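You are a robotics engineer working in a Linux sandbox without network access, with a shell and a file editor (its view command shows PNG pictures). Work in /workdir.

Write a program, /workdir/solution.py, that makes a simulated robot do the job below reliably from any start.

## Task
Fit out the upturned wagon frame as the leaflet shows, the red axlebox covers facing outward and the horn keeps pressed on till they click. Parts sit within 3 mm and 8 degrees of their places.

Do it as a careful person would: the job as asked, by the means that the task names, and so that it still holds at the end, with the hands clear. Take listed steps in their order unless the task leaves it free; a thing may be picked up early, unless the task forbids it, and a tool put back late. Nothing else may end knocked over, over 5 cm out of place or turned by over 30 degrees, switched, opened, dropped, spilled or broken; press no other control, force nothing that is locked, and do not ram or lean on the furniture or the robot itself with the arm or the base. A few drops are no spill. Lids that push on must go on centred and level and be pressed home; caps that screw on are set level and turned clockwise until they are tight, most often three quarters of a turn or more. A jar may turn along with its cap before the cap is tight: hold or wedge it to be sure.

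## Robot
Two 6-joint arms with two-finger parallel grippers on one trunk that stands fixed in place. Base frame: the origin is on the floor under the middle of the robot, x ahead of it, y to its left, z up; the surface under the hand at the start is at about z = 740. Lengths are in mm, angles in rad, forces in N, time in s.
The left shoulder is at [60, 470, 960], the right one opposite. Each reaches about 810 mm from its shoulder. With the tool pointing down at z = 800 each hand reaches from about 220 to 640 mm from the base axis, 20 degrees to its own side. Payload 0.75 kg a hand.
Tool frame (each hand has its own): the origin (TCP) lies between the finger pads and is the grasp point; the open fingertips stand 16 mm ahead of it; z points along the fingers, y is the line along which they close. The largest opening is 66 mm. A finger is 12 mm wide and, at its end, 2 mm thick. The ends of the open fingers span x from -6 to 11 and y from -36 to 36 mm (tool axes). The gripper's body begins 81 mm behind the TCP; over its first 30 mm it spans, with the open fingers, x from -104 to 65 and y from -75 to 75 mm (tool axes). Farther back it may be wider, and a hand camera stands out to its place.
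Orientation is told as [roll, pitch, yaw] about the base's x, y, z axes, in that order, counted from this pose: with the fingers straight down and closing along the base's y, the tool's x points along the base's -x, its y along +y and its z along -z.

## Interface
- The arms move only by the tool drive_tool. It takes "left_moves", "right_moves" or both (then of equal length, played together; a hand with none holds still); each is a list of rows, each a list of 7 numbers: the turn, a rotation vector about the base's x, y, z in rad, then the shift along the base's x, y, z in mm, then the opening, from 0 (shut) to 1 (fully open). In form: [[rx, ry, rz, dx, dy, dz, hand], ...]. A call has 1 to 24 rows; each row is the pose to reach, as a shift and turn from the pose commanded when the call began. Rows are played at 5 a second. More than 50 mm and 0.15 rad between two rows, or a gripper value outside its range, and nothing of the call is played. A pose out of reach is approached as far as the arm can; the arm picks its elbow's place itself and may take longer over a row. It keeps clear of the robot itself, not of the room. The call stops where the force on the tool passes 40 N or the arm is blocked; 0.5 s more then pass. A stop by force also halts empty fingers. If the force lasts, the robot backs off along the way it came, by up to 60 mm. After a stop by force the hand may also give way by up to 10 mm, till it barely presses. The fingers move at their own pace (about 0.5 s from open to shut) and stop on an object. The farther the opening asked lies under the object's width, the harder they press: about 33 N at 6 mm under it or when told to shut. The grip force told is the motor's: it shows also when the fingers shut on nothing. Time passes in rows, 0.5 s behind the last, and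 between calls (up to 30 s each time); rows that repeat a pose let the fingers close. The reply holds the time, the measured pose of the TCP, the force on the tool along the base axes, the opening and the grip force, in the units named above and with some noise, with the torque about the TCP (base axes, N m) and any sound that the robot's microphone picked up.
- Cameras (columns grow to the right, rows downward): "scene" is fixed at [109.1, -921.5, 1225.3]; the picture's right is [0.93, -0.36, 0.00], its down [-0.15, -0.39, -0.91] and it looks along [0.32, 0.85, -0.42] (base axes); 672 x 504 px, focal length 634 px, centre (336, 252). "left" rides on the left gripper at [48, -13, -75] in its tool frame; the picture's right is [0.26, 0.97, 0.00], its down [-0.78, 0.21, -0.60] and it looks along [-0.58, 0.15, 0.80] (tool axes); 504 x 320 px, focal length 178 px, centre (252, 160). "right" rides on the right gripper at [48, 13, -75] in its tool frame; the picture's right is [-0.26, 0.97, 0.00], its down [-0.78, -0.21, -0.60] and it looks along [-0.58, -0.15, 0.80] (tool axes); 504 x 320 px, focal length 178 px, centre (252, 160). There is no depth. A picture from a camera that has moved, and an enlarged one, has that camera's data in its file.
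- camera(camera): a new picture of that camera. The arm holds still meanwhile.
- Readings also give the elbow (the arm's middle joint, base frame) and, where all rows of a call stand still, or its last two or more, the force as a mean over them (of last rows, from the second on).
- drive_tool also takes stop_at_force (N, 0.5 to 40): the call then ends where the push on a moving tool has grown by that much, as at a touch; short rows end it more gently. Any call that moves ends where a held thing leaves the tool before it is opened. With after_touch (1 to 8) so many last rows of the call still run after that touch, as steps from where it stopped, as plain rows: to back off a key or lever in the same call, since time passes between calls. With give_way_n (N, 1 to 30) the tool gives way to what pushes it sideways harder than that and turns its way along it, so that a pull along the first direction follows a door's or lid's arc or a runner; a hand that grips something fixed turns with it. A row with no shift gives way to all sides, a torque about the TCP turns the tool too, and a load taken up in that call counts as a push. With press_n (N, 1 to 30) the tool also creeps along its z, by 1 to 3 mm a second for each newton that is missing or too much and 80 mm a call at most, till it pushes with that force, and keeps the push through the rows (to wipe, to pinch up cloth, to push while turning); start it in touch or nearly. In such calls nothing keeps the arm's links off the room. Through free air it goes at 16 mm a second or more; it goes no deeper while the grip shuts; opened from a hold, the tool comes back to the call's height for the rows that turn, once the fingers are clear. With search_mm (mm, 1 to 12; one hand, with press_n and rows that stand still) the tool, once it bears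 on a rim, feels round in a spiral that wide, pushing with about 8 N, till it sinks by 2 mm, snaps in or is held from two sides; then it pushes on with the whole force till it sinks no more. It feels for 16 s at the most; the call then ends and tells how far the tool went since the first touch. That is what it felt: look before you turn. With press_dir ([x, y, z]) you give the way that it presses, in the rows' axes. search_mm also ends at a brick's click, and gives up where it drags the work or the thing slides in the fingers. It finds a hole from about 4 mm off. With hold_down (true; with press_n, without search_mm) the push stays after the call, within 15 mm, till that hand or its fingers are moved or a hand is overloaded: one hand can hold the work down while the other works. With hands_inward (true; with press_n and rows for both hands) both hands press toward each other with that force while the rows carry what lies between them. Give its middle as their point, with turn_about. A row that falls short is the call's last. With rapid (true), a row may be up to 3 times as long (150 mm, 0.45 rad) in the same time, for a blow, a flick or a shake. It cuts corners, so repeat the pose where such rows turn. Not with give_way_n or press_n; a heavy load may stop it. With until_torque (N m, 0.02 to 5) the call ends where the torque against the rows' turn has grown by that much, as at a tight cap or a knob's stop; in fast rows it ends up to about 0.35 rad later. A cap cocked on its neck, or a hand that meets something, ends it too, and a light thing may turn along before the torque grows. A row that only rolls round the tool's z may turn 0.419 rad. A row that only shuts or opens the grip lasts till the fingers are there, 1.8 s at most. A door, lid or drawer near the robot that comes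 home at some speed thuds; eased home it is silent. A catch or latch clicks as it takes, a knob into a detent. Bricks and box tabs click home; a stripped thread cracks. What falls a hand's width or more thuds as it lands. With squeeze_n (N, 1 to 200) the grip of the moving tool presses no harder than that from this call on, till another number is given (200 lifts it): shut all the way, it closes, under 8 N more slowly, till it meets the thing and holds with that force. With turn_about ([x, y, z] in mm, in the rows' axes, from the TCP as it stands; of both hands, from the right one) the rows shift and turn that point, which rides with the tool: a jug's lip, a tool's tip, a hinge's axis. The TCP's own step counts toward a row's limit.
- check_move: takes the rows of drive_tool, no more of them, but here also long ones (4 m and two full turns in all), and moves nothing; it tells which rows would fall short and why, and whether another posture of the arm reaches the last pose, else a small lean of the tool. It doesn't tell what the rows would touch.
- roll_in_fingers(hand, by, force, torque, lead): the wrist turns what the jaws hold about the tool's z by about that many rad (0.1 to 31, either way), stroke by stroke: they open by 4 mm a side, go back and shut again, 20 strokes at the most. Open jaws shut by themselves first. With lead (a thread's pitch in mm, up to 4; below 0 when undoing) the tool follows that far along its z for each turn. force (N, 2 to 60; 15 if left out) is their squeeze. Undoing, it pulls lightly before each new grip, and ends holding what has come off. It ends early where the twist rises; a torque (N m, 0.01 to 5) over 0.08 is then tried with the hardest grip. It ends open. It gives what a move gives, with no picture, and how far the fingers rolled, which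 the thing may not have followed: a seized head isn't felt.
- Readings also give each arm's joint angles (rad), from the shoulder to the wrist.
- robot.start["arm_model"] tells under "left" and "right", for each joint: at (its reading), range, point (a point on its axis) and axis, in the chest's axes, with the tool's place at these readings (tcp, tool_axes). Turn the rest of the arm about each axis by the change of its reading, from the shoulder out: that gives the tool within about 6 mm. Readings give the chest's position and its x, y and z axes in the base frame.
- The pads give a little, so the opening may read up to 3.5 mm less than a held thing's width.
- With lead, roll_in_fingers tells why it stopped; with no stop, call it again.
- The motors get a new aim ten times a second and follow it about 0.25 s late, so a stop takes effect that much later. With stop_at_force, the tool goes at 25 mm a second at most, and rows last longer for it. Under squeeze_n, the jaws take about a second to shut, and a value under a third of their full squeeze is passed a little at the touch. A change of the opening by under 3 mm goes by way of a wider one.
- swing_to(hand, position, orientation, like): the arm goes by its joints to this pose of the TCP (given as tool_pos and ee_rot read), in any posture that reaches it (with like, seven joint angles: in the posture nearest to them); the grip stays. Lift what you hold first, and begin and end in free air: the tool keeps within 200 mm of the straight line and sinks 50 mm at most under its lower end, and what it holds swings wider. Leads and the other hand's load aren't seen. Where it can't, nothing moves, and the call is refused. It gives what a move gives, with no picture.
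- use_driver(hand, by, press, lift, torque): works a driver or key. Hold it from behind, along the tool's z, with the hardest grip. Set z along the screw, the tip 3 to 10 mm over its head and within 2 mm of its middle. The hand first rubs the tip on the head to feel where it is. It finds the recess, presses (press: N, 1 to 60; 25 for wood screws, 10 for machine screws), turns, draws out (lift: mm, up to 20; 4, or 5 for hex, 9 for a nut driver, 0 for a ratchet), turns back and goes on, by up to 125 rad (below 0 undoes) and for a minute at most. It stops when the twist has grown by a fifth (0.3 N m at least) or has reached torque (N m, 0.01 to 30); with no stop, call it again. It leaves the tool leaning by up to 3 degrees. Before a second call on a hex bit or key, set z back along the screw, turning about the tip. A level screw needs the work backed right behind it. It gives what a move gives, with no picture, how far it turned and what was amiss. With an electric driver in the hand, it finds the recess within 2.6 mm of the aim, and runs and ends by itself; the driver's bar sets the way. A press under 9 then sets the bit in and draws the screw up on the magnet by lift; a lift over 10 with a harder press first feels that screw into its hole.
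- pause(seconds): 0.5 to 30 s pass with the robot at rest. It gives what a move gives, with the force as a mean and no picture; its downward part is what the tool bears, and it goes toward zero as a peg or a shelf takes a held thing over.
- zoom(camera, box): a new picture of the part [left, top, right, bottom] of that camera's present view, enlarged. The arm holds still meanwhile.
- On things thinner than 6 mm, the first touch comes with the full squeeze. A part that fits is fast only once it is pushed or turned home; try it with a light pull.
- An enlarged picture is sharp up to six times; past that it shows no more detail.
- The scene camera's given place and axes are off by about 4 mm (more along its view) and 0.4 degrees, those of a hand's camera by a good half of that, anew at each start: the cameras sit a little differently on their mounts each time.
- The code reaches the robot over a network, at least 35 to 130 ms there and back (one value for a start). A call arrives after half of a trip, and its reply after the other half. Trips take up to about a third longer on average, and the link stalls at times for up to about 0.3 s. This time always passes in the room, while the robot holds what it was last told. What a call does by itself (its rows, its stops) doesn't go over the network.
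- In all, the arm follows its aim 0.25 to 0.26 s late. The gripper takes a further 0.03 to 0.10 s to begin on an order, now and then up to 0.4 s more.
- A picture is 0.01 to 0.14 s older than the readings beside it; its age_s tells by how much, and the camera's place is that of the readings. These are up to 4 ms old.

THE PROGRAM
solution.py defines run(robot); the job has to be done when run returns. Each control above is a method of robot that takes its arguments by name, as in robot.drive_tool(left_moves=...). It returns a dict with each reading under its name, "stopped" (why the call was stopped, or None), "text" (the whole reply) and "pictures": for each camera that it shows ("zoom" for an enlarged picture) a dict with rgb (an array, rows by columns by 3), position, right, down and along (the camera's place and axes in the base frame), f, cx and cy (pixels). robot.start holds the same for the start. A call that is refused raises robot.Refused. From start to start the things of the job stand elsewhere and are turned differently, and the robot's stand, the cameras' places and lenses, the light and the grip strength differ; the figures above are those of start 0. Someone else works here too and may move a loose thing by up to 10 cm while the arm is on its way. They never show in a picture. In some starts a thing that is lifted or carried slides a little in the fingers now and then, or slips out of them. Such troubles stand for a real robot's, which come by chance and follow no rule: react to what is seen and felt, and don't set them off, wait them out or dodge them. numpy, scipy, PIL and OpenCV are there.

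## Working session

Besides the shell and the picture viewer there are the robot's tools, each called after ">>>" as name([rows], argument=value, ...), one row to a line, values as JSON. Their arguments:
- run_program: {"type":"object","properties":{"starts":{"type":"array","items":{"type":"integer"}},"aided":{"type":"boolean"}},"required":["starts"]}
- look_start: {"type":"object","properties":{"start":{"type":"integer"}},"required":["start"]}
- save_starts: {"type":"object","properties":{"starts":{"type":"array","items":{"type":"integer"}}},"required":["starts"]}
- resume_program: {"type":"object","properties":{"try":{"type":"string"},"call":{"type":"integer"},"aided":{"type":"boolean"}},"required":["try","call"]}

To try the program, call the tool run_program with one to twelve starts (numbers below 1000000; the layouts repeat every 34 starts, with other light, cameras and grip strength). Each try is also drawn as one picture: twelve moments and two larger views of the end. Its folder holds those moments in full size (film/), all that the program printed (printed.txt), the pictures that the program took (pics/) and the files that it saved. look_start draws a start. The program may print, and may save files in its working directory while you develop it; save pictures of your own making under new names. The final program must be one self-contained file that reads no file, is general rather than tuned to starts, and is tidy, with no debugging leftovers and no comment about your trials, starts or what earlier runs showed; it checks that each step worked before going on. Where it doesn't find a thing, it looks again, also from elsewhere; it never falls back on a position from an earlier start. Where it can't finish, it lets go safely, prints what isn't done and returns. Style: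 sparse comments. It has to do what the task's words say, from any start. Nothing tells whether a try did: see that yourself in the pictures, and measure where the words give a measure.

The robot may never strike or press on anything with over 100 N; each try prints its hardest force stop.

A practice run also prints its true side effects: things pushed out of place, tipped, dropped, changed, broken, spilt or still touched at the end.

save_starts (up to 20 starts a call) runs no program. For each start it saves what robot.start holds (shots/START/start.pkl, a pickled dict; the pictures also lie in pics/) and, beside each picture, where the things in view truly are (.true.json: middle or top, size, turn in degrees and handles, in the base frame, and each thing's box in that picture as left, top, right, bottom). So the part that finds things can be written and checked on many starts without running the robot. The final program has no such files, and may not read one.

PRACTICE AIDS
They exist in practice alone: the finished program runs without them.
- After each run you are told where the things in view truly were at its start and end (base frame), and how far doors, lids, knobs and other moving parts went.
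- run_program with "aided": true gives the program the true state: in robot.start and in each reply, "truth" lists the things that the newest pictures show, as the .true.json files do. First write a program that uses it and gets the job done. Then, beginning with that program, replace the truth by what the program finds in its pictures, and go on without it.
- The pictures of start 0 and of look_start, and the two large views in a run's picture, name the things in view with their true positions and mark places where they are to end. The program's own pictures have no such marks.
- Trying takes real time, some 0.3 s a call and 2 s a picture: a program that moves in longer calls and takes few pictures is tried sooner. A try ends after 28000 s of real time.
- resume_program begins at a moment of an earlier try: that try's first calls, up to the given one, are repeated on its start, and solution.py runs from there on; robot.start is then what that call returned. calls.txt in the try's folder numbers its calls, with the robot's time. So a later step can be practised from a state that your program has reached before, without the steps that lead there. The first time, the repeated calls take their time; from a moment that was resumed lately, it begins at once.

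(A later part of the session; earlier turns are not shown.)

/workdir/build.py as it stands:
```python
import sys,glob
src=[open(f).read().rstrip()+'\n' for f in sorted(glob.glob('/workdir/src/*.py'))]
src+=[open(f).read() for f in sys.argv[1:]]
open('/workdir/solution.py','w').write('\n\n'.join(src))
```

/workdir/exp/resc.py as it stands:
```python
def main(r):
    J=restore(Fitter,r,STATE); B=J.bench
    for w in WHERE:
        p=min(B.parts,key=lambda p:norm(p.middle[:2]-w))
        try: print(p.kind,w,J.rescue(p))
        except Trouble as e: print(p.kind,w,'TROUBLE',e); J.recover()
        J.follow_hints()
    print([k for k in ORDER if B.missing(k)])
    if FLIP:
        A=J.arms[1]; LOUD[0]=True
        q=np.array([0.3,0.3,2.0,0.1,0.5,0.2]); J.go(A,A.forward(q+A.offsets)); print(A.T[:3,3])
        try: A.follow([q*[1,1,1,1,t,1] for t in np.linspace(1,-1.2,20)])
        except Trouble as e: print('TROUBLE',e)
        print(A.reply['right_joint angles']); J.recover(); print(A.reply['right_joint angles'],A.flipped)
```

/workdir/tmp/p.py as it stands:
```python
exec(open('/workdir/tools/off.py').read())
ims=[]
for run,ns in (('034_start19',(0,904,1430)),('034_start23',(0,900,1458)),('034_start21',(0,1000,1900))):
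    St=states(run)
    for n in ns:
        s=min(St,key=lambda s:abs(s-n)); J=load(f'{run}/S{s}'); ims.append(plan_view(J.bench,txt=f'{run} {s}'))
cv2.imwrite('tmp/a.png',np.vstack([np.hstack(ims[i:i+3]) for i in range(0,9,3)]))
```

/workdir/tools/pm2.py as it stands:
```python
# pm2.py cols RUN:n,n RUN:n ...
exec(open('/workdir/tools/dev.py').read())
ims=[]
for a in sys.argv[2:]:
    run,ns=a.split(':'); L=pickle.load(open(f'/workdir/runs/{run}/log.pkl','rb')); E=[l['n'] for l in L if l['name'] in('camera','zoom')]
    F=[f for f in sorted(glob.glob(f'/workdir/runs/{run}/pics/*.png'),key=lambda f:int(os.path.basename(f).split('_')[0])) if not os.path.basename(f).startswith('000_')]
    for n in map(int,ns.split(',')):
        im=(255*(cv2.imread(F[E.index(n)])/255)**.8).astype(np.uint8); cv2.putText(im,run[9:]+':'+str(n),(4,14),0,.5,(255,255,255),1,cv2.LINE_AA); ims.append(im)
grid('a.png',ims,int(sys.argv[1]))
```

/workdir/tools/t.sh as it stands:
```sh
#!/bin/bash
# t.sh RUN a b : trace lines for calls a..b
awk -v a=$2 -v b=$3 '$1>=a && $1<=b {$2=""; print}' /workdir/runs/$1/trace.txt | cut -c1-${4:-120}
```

```bash
cd /workdir; grep "fetch\|in hand\|inspect" runs/047_start53/trace.txt | cut -c1-140; echo "STATE='046_start35/S191'; FLIP=True; WHERE=[(640,-375),(327,-293),(676,-352),(590,-228),(405,356)]" > exp/p.py; python build.py exp/log.py exp/resc.py exp/p.py
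```

```text
189 212s fetch keep [699.4 -199.0 751.5] 5.82 [0.1 -2.0 -3.9] 35.62 [0.4 1.1 0.8 -0.0 0.5 0.4]
198 225s at fetch [0.1 0.3 1.1] [-1.0 3.0 -0.2] [-20.5 -7.3 4.2]
201 230s in hand 0.23 [-0.8 0.1 -0.1] [-1.1 -0.2 0.3]
203 236s in hand 0.31 [-1.1 0.4 -0.0] [0.9 -1.0 -0.5]
226 262s inspect keep 0.79 [516.6 -400.2 745.2] 1.22
226 262s fetch axlebox [731.5 -271.8 750.1] 7.19 [0.6 -1.5 -3.6] 43.58 [0.3 1.1 1.0 -0.0 0.3 0.1]
235 274s at fetch [0.9 0.1 1.3] [-0.9 3.7 -0.2] [-18.3 -4.7 4.8]
238 280s in hand 0.80 [-1.1 1.0 0.7] [-8.0 -1.7 -4.0]
240 286s in hand 0.94 [0.3 0.4 -0.5] [-2.4 -0.3 -1.7]
257 306s inspect axlebox 0.91 [581.1 -481.3 750.3] 0.47
257 306s fetch cylinder [615.7 -84.7 756.3] 8.49 [-0.1 0.1 -3.7] 34.73 [0.6 1.0 1.0 0.0 0.5 0.1]
266 321s at fetch [0.1 -0.0 0.4] [-2.2 3.3 0.0] [-16.0 -11.2 4.7]
269 326s in hand 0.35 [-1.0 -0.6 -1.6] [-1.8 -1.0 -2.5]
271 332s in hand 0.37 [-2.3 -1.2 -1.6] [-2.0 -3.4 -1.4]
291 354s inspect cylinder 0.78 [448.2 -481.2 756.4] 86.78
291 354s fetch keep [628.1 -252.9 756.0] 4.56 [-0.4 0.4 -1.4] 8.86 [0.4 1.0 0.8 -0.0 1.1 -1.4]
301 370s at fetch [0.6 -0.3 1.0] [-0.5 0.8 0.3] [-14.1 -6.3 3.4]
304 375s in hand 0.39 [-2.7 0.1 -0.2] [-0.3 6.9 -7.2]
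306 378s in hand 0.53 [-0.6 -0.3 -0.9] [3.1 -1.5 -8.0]
323 398s inspect keep 0.80 [439.6 -380.9 746.1] 0.23
323 398s fetch axlebox [651.3 -319.9 760.0] 5.06 [-0.2 -0.7 -3.0] 8.72 [0.3 1.1 0.8 -0.0 1.1 -1.2]
329 408s at fetch [-0.5 -2.7 -11.6] [-0.1 0.4 -0.1] [-8.8 -3.3 2.3]
341 434s inspect axlebox 0.88 [661.1 -319.6 760.7] 0.07
```

>>> resume_program(try="046_start35", call=191)

```text
start 35: the program crashed; ended at 450 s after 148 calls; force stops 0; side effects: none; picture: runs/048_start35/film.png
truly, at the start (base frame, mm): wagon frame middle [535.0, 6.0, 774.0], turned -82.0 degrees; axlebox middle [588.0, -226.0, 760.0], turned 131.0 degrees; buffer middle [348.0, 339.0, 762.0], turned 3.0 degrees; axle spring middle [332.0, -100.0, 749.0], turned -84.0 degrees; axlebox middle [298.0, -181.0, 750.0], turned 177.0 degrees; buffer middle [353.0, 244.0, 762.0], turned 3.0 degrees; axle spring middle [383.0, -292.0, 759.0], turned -175.0 degrees; axlebox middle [672.0, -350.0, 750.0], turned -105.0 degrees; buffer middle [405.0, 356.0, 762.0], turned -177.0 degrees; axle spring middle [352.0, -31.0, 749.0], turned -13.0 degrees; axlebox middle [401.0, -66.0, 750.0], turned -62.0 degrees; buffer middle [410.0, 261.0, 762.0], turned -177.0 degrees; wheelset middle [532.0, 356.0, 781.0], turned -87.0 degrees; wheelset middle [537.0, 256.0, 781.0], turned -87.0 degrees; brake cylinder middle [565.0, -335.0, 771.0], turned -112.0 degrees; horn keep middle [323.0, -291.0, 746.0], turned -90.0 degrees
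truly, at the end (base frame, mm): wagon frame middle [535.0, 6.0, 774.0], turned -82.0 degrees; axle spring middle [592.0, -396.0, 759.0], turned 109.0 degrees; axlebox middle [604.0, -224.0, 760.0], turned 130.0 degrees; buffer middle [348.0, 339.0, 762.0], turned 3.0 degrees; axle spring middle [332.0, -100.0, 749.0], turned -84.0 degrees; axlebox middle [298.0, -181.0, 750.0], turned 177.0 degrees; buffer middle [353.0, 244.0, 762.0], turned 3.0 degrees; axle spring middle [398.0, -285.0, 759.0], turned -177.0 degrees; axlebox middle [577.0, -479.0, 750.0], turned -45.0 degrees; buffer middle [403.0, 364.0, 762.0], turned 4.0 degrees; axlebox middle [401.0, -66.0, 750.0], turned -62.0 degrees; buffer middle [410.0, 261.0, 762.0], turned -177.0 degrees; wheelset middle [532.0, 356.0, 781.0], turned -87.0 degrees; wheelset middle [537.0, 256.0, 781.0], turned -87.0 degrees; brake cylinder middle [548.0, -280.0, 771.0], turned -100.0 degrees; horn keep middle [373.0, -380.0, 756.0], turned 41.0 degrees
spring (640, -375) True
keep (327, -293) True
axlebox (676, -352) True
axlebox (590, -228) TROUBLE the fingers missed the axlebox
buffer (405, 356) TROUBLE left arm: stopped in row 11 (left hand): the held thing left the tool; the commanded pose is now the measured one
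['cylinder']
[ 475.14 -330.08  838.64]
TROUBLE the right wrist has flipped over
[0.298, 0.307, 0.0, 1.997, 0.084, -0.59, 0.209]
cpu 12 rss 198
Traceback (most recent call last):
  File "solution.py", line 2520, in run
    try: main(R_[0])
         ~~~~^^^^^^^
  File "solution.py", line 2563, in main
    print(A.reply['right_joint angles']); J.recover(); print(A.reply['right_joint angles'],A.flipped)
                                          ~~~~~~~~~^^
  File "solution.py", line 2400, in recover
    self.lift(arm, max(TABLE + 200 - arm.T[2, 3], 5))
    ~~~~~~~~~^^^^^^^^^^^^^^^^^^^^^^^^^^^^^^^^^^^^^^^^
  File "solution.py", line 1994, in lift
    arm.line(goal if arm.reaches(goal) else arm.drawn_in(goal), 10 if arm.reaches(goal, 22) else 4)
    ~~~~~~~~^^^^^^^^^^^^^^^^^^^^^^^^^^^^^^^^^^^^^^^^^^^^^^^^^^^^^^^^^^^^^^^^^^^^^^^^^^^^^^^^^^^^^^^
  File "solution.py", line 795, in line
    self.follow(self.path(self.T, goal, mm, degrees), **options)
    ~~~~~~~~~~~^^^^^^^^^^^^^^^^^^^^^^^^^^^^^^^^^^^^^^^^^^^^^^^^^
  File "solution.py", line 792, in follow
    self.play([q + self.lead(q, np.clip((q - p) / 0.001, -1, 1)) for p, q in zip([self.q] + path, path)], **options)
    ~~~~~~~~~^^^^^^^^^^^^^^^^^^^^^^^^^^^^^^^^^^^^^^^^^^^^^^^^^^^^^^^^^^^^^^^^^^^^^^^^^^^^^^^^^^^^^^^^^^^^^^^^^^^^^^^
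  File "solution.py", line 758, in play
    self.note(self.robot.drive_tool(**{self.name + "_moves": rows}, **options))
              ~~~~~~~~~~~~~~~~~~~~~^^^^^^^^^^^^^^^^^^^^^^^^^^^^^^^^^^^^^^^^^^^
  File "solution.py", line 2494, in call
    r=getattr(s.r,name)(**a)
Refused: row 1 steps farther than a row can; nothing moved
```

```bash
cd /workdir && export OMP_NUM_THREADS=1; grep "fetch\|in hand\|inspect" runs/048_start35/trace.txt | cut -c1-140; tools/t.sh 047_start53 324 330 | cut -c1-120; python tools/pm2.py 3 047_start53:201,269,304
```

```text
191 219s fetch spring [640.1 -375.0 748.9] 3.94 [1.4 -0.2 -3.9] 5.21 [0.1 1.0 0.9 0.0 1.2 0.2]
200 233s at fetch [-1.6 0.1 -0.8] [0.1 -0.2 -0.0] [-2.1 0.7 4.0]
203 238s in hand 0.97 [1.1 0.3 0.3] [-0.3 2.2 0.0]
205 243s in hand 0.97 [-0.0 0.1 0.2] [-0.2 -1.1 -0.0]
222 261s inspect spring 0.88 [581.2 -399.4 760.1] 1.09
222 261s fetch keep [326.7 -293.3 746.3] 6.91 [1.3 -0.4 2.9] 11.42 [0.6 0.3 2.4 0.0 0.3 -1.4]
231 279s at fetch [-0.1 1.5 0.3] [-1.1 1.7 0.4] [-6.4 -2.7 4.1]
234 284s in hand 0.10 [-0.1 -0.4 -0.1] [0.0 0.7 0.5]
237 295s in hand 0.09 [0.6 -0.6 -0.0] [-1.0 -1.5 -0.5]
259 319s inspect keep 0.82 [375.9 -381.3 756.6] 89.26
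259 319s fetch axlebox [676.2 -352.0 750.1] 5.58 [-0.6 -0.4 -2.6] 14.15 [0.2 1.1 0.8 0.0 1.0 -1.0]
270 338s at fetch [-1.3 -1.1 0.1] [-0.2 1.0 0.2] [-1.4 0.3 2.8]
273 344s in hand 0.45 [0.6 -0.4 -0.9] [5.5 0.3 1.2]
275 347s in hand 0.90 [0.1 -0.4 -0.0] [8.6 -0.1 4.3]
292 365s inspect axlebox 0.95 [580.4 -479.6 750.3] 0.08
292 365s fetch axlebox [590.4 -228.5 760.1] 4.07 [0.2 -1.4 -3.8] 3.87 [0.4 1.0 0.9 0.0 1.2 1.4]
298 376s at fetch [1.1 1.4 -11.9] [-0.2 0.4 -0.1] [-2.0 -0.7 7.2]
309 398s inspect axlebox 0.92 [606.1 -226.7 760.4] 0.51
309 398s fetch buffer [411.1 352.1 761.6] 3.52 [0.5 -0.1 -4.1] 5.57 [-0.3 0.4 2.1 -0.0 0.6 1.2]
320 418s at fetch [0.4 -2.1 0.8] [0.3 0.8 -0.1] [2.9 0.0 3.5]
333 437s inspect buffer 0.81 [408.8 359.6 761.6] 89.55
327  press [0.7 -0.6 12.4] 1.45 4.20
328  press [0.1 1.1 11.1] 3.84 3.85
329  at fetch [-0.5 -2.7 -11.6] [-0.1 0.4 -0.1] [-8.8 -3.3 2.3]
```

View /workdir/tmp/a.png

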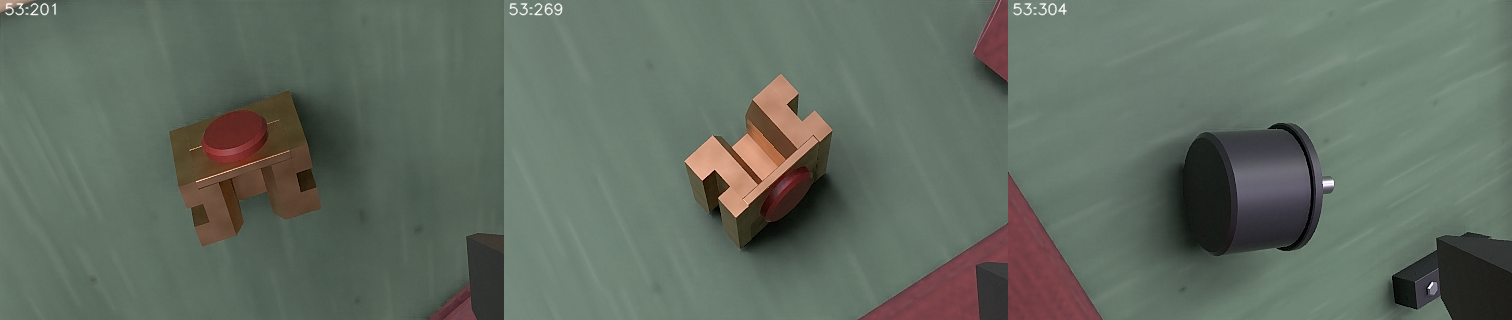

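```bash
cd /workdir && ls && wc -l src/*.py
```

```text
build.py
exp
final.py
pics
runs
shots
solution.py
src
start0
tmp
tools
   206 src/a_geom.py
   122 src/b_parts.py
   278 src/c_vision.py
   303 src/d_arm.py
    57 src/e_calibration.py
   286 src/f_finding.py
   108 src/g_bench.py
   216 src/h_worker.py
   149 src/i_grips.py
   178 src/i_room.py
   269 src/j_handler.py
   287 src/k_fitter.py
  2459 total
```

```bash
cd /workdir && cat src/d_arm.py
```

```text
# ---------------------------------------------------------------- arms

DOWN = np.diag([-1.0, 1.0, -1.0])
OPEN = 66.0
TRUNK = 215.0


class Trouble(Exception):
    """A step did not work out; the scene has to be looked at anew."""


def about_z(a):
    c, s = np.cos(a), np.sin(a)
    return np.array([[c, -s, 0], [s, c, 0], [0, 0, 1]])


def about_y(a):
    c, s = np.cos(a), np.sin(a)
    return np.array([[c, 0, s], [0, 1, 0], [-s, 0, c]])


def trunk_room(poses):
    """How far the hand stays from the robot's body in each pose."""
    corners = PALM.hull @ poses[:, :3, :3].transpose(0, 2, 1) + poses[:, None, :3, 3]
    return np.maximum(corners[..., 0] - 172, corners[..., 2] - 915).min(1)


class Arm:
    """One arm. Poses are true ones: the readings corrected by the joints' offsets."""

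    LOW = np.array([-2.9, -1.7, 0.0, -2.0, 0.3, -2.9])
    HIGH = np.array([2.9, 1.17, 3.0, 2.0, 2.1, 2.9])
    STIFFNESS = np.array([90, 220, 190, 25, 50, 10]) * 1e3  # N mm / rad

    def __init__(self, robot, name):
        self.robot, self.name = robot, name
        self.side = 1 if name == "left" else -1
        model = robot.start["arm_model"][name]
        joints = np.array([model["point"][i] for i in (1, 3, 5)] + [model["tcp"]])
        self.shoulder = joints[0] + np.round(robot.start["chest position"])
        self.upper, self.fore, self.hand = norm(np.diff(joints, axis=0), axis=1)
        self.stretch = self.upper + self.fore - 20  # beyond this, friction shows as a force that stops the arm
        self.crank = model["at"][3] - angle(joints[1] - joints[0], joints[2] - joints[1])
        self.offsets = np.zeros(6)
        self.opening = OPEN
        self.gains = np.ones(3)
        self.load, self.clicks = None, 0
        self.note(robot.start)
        self.aim = self.q.copy()
        self.synced = False
        self.lens = robot.start["pictures"][name]
        self.mount = self.told_mount = inv(self.T) @ camera_pose(self.lens)
        self.told_shift = np.zeros(3)

    def forward(self, q):
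        R = about_z(q[0])
        p = self.shoulder + R @ about_y(q[1] + self.crank)[:, 2] * self.upper
        R = R @ about_y(q[1] + q[2])
        p = p + R[:, 2] * self.fore
        R = R @ about_z(q[3]) @ about_y(q[4]) @ about_z(q[5])
        return pose(p + R[:, 2] * self.hand, R)

    def wrist(self, T):
        return T[:3, 3] - T[:3, 2] * self.hand - self.shoulder

    def joints(self, T):
        w = self.wrist(T)
        bend = np.arccos(np.clip((w @ w - self.upper ** 2 - self.fore ** 2) / (2 * self.upper * self.fore), -1, 1))
        lift = (np.arctan2(norm(w[:2]), w[2])
                - np.arctan2(self.fore * np.sin(bend), self.upper + self.fore * np.cos(bend)))
        M = (about_z(heading(w)) @ about_y(lift + bend)).T @ T[:3, :3]
        return np.array([heading(w), lift - self.crank, bend + self.crank,
                         heading(M[:, 2]), np.arccos(np.clip(M[2, 2], -1, 1)), np.arctan2(M[2, 1], -M[2, 0])])

    def reaches(self, T, spare=0.0):
        wrist = self.wrist(T)
        if norm(wrist) > self.stretch - spare:
            return False
        if wrist[0] + self.shoulder[0] < TRUNK or trunk_room(T[None])[0] < 10:
            return False
        q = self.joints(T) - self.offsets
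        margin = spare * np.array([0, 0.003, 0, 0.01, 0.005, 0.01])
        return bool(((q > self.LOW + margin) & (q < self.HIGH - margin)).all())

    def strain(self, poses):
        """How awkward each of many poses is."""
        wrists = poses[:, :3, 3] - poses[:, :3, 2] * self.hand - self.shoulder
        stretch, tilt = norm(wrists, axis=1), np.arccos(np.clip(-poses[:, 2, 2], -1, 1))
        spare, slope = self.stretch - stretch, np.arccos(wrists[:, 2] / stretch)
        upper, fore = (np.arccos(np.clip((stretch ** 2 + a ** 2 - b ** 2) / (2 * a * stretch), -1, 1))
                       for a, b in ((self.upper, self.fore), (self.fore, self.upper)))
        forearms = unit(wrists * [1, 1, 0]) * np.sin(slope + fore)[:, None] + np.outer(np.cos(slope + fore), Z)
        bent = np.arccos(np.clip((forearms * poses[:, :3, 2]).sum(1), -1, 1)) - self.offsets[4]
        cost = (np.maximum(70 - spare, 0) / 40) ** 2 + (np.maximum(300 - stretch, 0) / 80) ** 2 + (tilt / (40 * DEG)) ** 2
        room = np.minimum(trunk_room(poses) - 10, wrists[:, 0] + self.shoulder[0] - TRUNK)
        cost += (np.maximum(25 - room, 0) / 20) ** 2 + (np.maximum(25 - spare, 0) / 12) ** 2
        within = (slope - upper - self.crank - self.offsets[1] < self.HIGH[1] - 0.01) & (bent > self.LOW[4] + 0.02)
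        return np.where(within & (spare > 2) & (room > 0) & (tilt < 62 * DEG), cost, np.inf)

    def drawn_in(self, T):
        """The pose, shifted toward the shoulder if it lies too far out."""
        w = self.wrist(T)
        limit = np.sqrt(max((self.stretch - 12) ** 2 - w[2] ** 2, 1))
        return shifted(T, -unit(w * [1, 1, 0]) * max(norm(w[:2]) - limit, 0))

    @property
    def T(self):
        return self.forward(self.q + self.offsets)

    def note(self, reply):
        R = Rotation.from_euler("xyz", reply[self.name + "_ee_rot"]).as_matrix() @ DOWN
        self.q = self.joints(pose(reply[self.name + "_tool_pos"], R))
        self.width = reply[self.name + "_gripper_width"]
        self.flipped = reply[self.name + "_joint angles"][5] < 0
        self.reply = self.listen(reply)

    def listen(self, reply):
        """Counts the keeps that click on, less those that pop off again."""
        heard = reply.get("heard") or ""
        self.clicks += heard.count("snap") - heard.count("pop")
        return reply

    def lead(self, q, way):
        """What to add to the joints' aims for the arm's weight and for friction along the way they turn."""
        elbow = self.upper * np.sin(q[1] + self.crank)
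        wrist = self.fore * np.sin(q[1] + q[2])
        tool = self.hand * (about_y(q[1] + q[2]) @ about_z(q[3]) @ about_y(q[4]))[0, 2]
        sag = 1e-5 * np.array([0, 4.3 * elbow + 3.9 * wrist + 1.3 * tool, 2.6 * wrist + tool, 0, 0, 0])
        if self.load and self.load.kind == "wheelset":
            sag += 1e-5 * np.array([0, 1.35 * (elbow + wrist + tool), 1.7 * (wrist + tool), 0, 0, 0])
        friction = 0.53 * np.abs(sag) + [0.002, 0.005, 0.005, 0.003, 0.003, 0.002]
        return way * friction - sag

    def play(self, aims, **options):
        """Sends the joints through these aims."""
        if not self.synced:
            self.sync()
        queue, flipped = [], self.flipped
        for p, q in zip([self.aim] + aims, aims):
            step = step_to(self.forward(p), self.forward(q))
            queue += list(np.linspace(p, q, 2 + int(max(norm(step[:3]) / 42, norm(step[3:]) / 0.13, *abs(q - p) / 0.15)))[1:])
        while queue:
            batch, queue = queue[:24], queue[24:]
            steps = [step_to(self.forward(self.aim), self.forward(q)) for q in batch]
            rows = [[*s[3:].tolist(), *s[:3].tolist(), float(self.opening / OPEN)] for s in steps]
            self.note(self.robot.drive_tool(**{self.name + "_moves": rows}, **options))
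            self.aim = batch[-1]
            if self.reply["stopped"] or any("out of reach" in key for key in self.reply):
                self.synced = False
                raise Trouble(f"{self.name} arm: {self.reply['stopped'] or 'out of reach'}")
            if self.flipped and not flipped:
                raise Trouble(f"the {self.name} wrist has flipped over")

    def sync(self, **posture):
        """Makes the commanded pose a known one, as it is not after a stop."""
        self.aim = self.q + self.lead(self.q, 0)
        T = self.forward(self.aim)
        turn = Rotation.from_matrix(T[:3, :3] @ DOWN).as_euler("xyz")
        try:
            self.note(self.robot.swing_to(hand=self.name, position=T[:3, 3].tolist(), orientation=turn.tolist(), **posture))
            self.synced = True
        except self.robot.Refused:
            self.aim = self.q.copy()

    def path(self, start, goal, mm=20.0, degrees=5.0):
        """Joint angles along a straight line; the last joint turns the way its limits allow."""
        first, last = self.joints(start)[5], self.joints(goal)[5]
        a, b = start[:3, 2], goal[:3, 2]
        step = np.r_[goal[:3, 3] - start[:3, 3], unit(np.cross(a, b)) * angle(a, b)]
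        roll = last - first - wrap(heading(self.wrist(goal)) - heading(self.wrist(start)))
        n = int(max(norm(step[:3]) / mm, np.hypot(angle(a, b), roll) / (degrees * DEG))) + 1
        path = np.array([self.joints(moved(start, step * t)) for t in np.linspace(0, 1, n + 1)])
        path[:, 5] = np.linspace(first, last, n + 1)
        ends = path[[0, -1]]
        if abs(path[:, 3]).max() > max(2, *abs(ends[:, 3])) or path[:, 4].min() < min(0.33, *ends[:, 4] - 0.01):
            path = np.linspace(*ends, n + 1)  # else the wrist might flip
        return list(path[1:] - self.offsets)

    def follow(self, path, **options):
        self.play([q + self.lead(q, np.clip((q - p) / 0.001, -1, 1)) for p, q in zip([self.q] + path, path)], **options)

    def line(self, goal, mm=20.0, degrees=5.0, **options):
        self.follow(self.path(self.T, goal, mm, degrees), **options)

    def nudge(self, shift, mm=4.0):
        """Shifts the commanded pose. Any turn of it would scatter the tool by a millimetre."""
        start, n = self.forward(self.aim), int(norm(shift) / mm) + 1
        self.play([self.joints(shifted(start, shift * (i + 1) / n)) for i in range(n)])

    def softness(self, way):
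        """How far the waist (rad) and the tool (mm) give way to a newton."""
        lever = np.cross(self.T[:3, 3] - self.shoulder, way)[2]
        return lever / 9e4, 0.6 + lever ** 2 / 9e4

    def shove(self, way, newtons):
        """Pushes harder on what holds the tool back, without pushing sideways."""
        aim = self.joints(shifted(self.forward(self.aim), 0.6 * newtons * way))
        aim[0] += newtons * self.softness(way)[0]
        self.play([(self.aim + aim) / 2, aim])

    def haul(self, tools, bear):
        """Drags something heavy along these poses, bearing so many newtons of it. The joints' aims lead by what
        the pull bends them; else a push would wedge the hand onto the table."""
        pull, path = bear * Z, [self.joints(T) - self.offsets for T in tools + tools[-1:] * 7]
        for i in range(0, len(path), 3):
            levers = np.array([(self.forward(self.q + 1e-4 * e) - self.forward(self.q))[:3, 3] for e in np.eye(6)]) * 1e4
            gives = levers / self.STIFFNESS[:, None]
            lag = (tools[np.clip(i - 1, 0, len(tools) - 1)] - self.T)[:2, 3]
            pull[:2] += 0.7 * np.linalg.solve((levers.T @ gives)[:2, :2], lag)
            pull[:2] *= min(1, 28 / norm(pull[:2]))
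            self.play([q + self.lead(q, np.clip((q - self.q) / 0.005, -1, 1)) + gives @ pull for q in path[i:i + 3]])
            trace("haul", pull, (tools[min(i + 2, len(tools) - 1)] - self.T)[:3, 3], force(self))
        self.follow([self.q] * 2)

    def rock(self):
        """Sways shoulder and elbow through their friction, so that a load that has caught can find its way."""
        middle = self.lead(self.q, 0)
        sway = 2 * (middle - self.lead(self.q, np.sign(self.aim - self.q - middle)))
        self.play([self.aim + sway * [0, *corner, 0, 0, 0] for corner in ((1, 0), (1, 1), (0, 1), (0, 0)) for _ in range(4)])

    def course(self, goal, way):
        """The directions in which the three big joints carry the tool as it goes this way, and the slant
        that keeps all three of them turning."""
        q = self.joints(goal)
        levers = unit(np.array([self.wrist(self.forward(q + 1e-4 * e)) - self.wrist(goal) for e in np.eye(6)[:3]])).T
        shares = np.linalg.solve(levers, way)
        levers *= np.where(shares > [0.02, -0.1, -0.1], 1, -1)
        slanted = levers @ np.maximum(abs(shares), (0.16, 0.45, 0.45))
        return levers, slanted / (slanted @ way) - way

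    def creep(self, goal, way, gain=0.7, most=15.0):
        """A step toward the goal in which no joint turns back against its friction. Gives its length along the way."""
        levers, miss = self.course(goal, way)[0], (goal - self.T)[:3, 3]
        wanted = way * np.clip(miss @ way, 0, most) + np.clip(gain * (miss - way * (miss @ way)), -3.5, 3.5)
        step = levers @ nnls(levers, wanted)[0]
        self.nudge(step)
        return step @ way

    def glide(self, goal, way, length, within):
        """Comes in on the goal with the play of all joints taken up, and anew if it ends farther beside it than so."""
        def station(left):
            return shifted(goal, -way * left - slant * min(0.85 * left, 4.5 + 0.7 * max(left + 14 - length, 0)))

        slant, trim = self.course(goal, way)[1], np.zeros(3)
        for _ in range(3):
            gate, start, path = self.joints(shifted(station(length), trim)), self.T, []
            turning = np.clip((self.joints(shifted(station(length), trim + way + slant)) - gate) / 0.0002, -1, 1)
            run_up = gate - turning * [0.006, 0.014, 0.022, 0.004, 0.02, 0]
            if (goal - start)[:3, 3] @ way < length - 22:
                start = shifted(goal, (10 - length) * way)
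                path = self.path(self.T, start, 8)
            self.follow(path + self.path(start, self.forward(run_up)) + list(np.linspace(run_up, gate, 5)[1:] - self.offsets))
            trim = np.clip(trim + (station(length) - self.T)[:3, 3], -12, 12)
            for left in (46, 39, 30, 21, 14, 9, 5, 2, 0):
                if left < length - 2:
                    before = self.T
                    if self.creep(station(left), way, 0.75) - (self.T - before)[:3, 3] @ way > 7:
                        raise Trouble(f"something holds the {self.name} hand back")
            trace("glided", (self.T - goal)[:3, 3] @ about_z(heading(self.wrist(goal))), trim @ about_z(heading(self.wrist(goal))), norm(self.wrist(goal)))
            if norm(np.cross((self.T - goal)[:3, 3], way)) < within:
                break

    def jaws(self, opening, rows=2, **options):
        self.opening = min(opening, OPEN)
        if not self.synced:
            self.sync()
        self.play([self.aim] * rows, **options)

    def rest(self, seconds=0.5):
        self.note(self.robot.pause(seconds=seconds))
        return self.forward(self.q)

    def camera(self, T=None):
        """The hand camera's geometry with the tool at T."""
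        return View(self.lens, (self.T if T is None else T) @ self.mount)

    def look(self, pixel=None, zoom=1.0):
        """A picture, enlarged about the pixel if one is given."""
        if pixel is None:
            picture = self.listen(self.robot.camera(camera=self.name))["pictures"][self.name]
        else:
            size = np.array(self.lens["rgb"].shape[1::-1])
            half = size / zoom / 2
            middle = np.clip(pixel, half, size - half)
            corners = np.round(np.r_[middle - half, middle + half]).astype(int)
            picture = self.listen(self.robot.zoom(camera=self.name, box=corners.tolist()))["pictures"]["zoom"]
        view = self.view(picture)
        self.q = view.q
        return view

    def view(self, picture):
        q = self.joints(shifted(camera_pose(picture), -self.told_shift) @ inv(self.told_mount))
        T = self.forward(q + self.offsets)
        view = View(picture, T @ self.mount, fingers_at(T, self.width), self.gains)
        view.q = q
        return view

    def look_at(self, point, span):
        """A picture that shows about span mm around the point."""
        camera = self.camera()
        depth = (point - camera.eye) @ camera.T[:3, 2]
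        zoom = camera.size[1] / camera.f * depth ** 2 / norm(point - camera.eye) / span
        return self.look(camera.project(point), np.clip(zoom, 1, 6))
```

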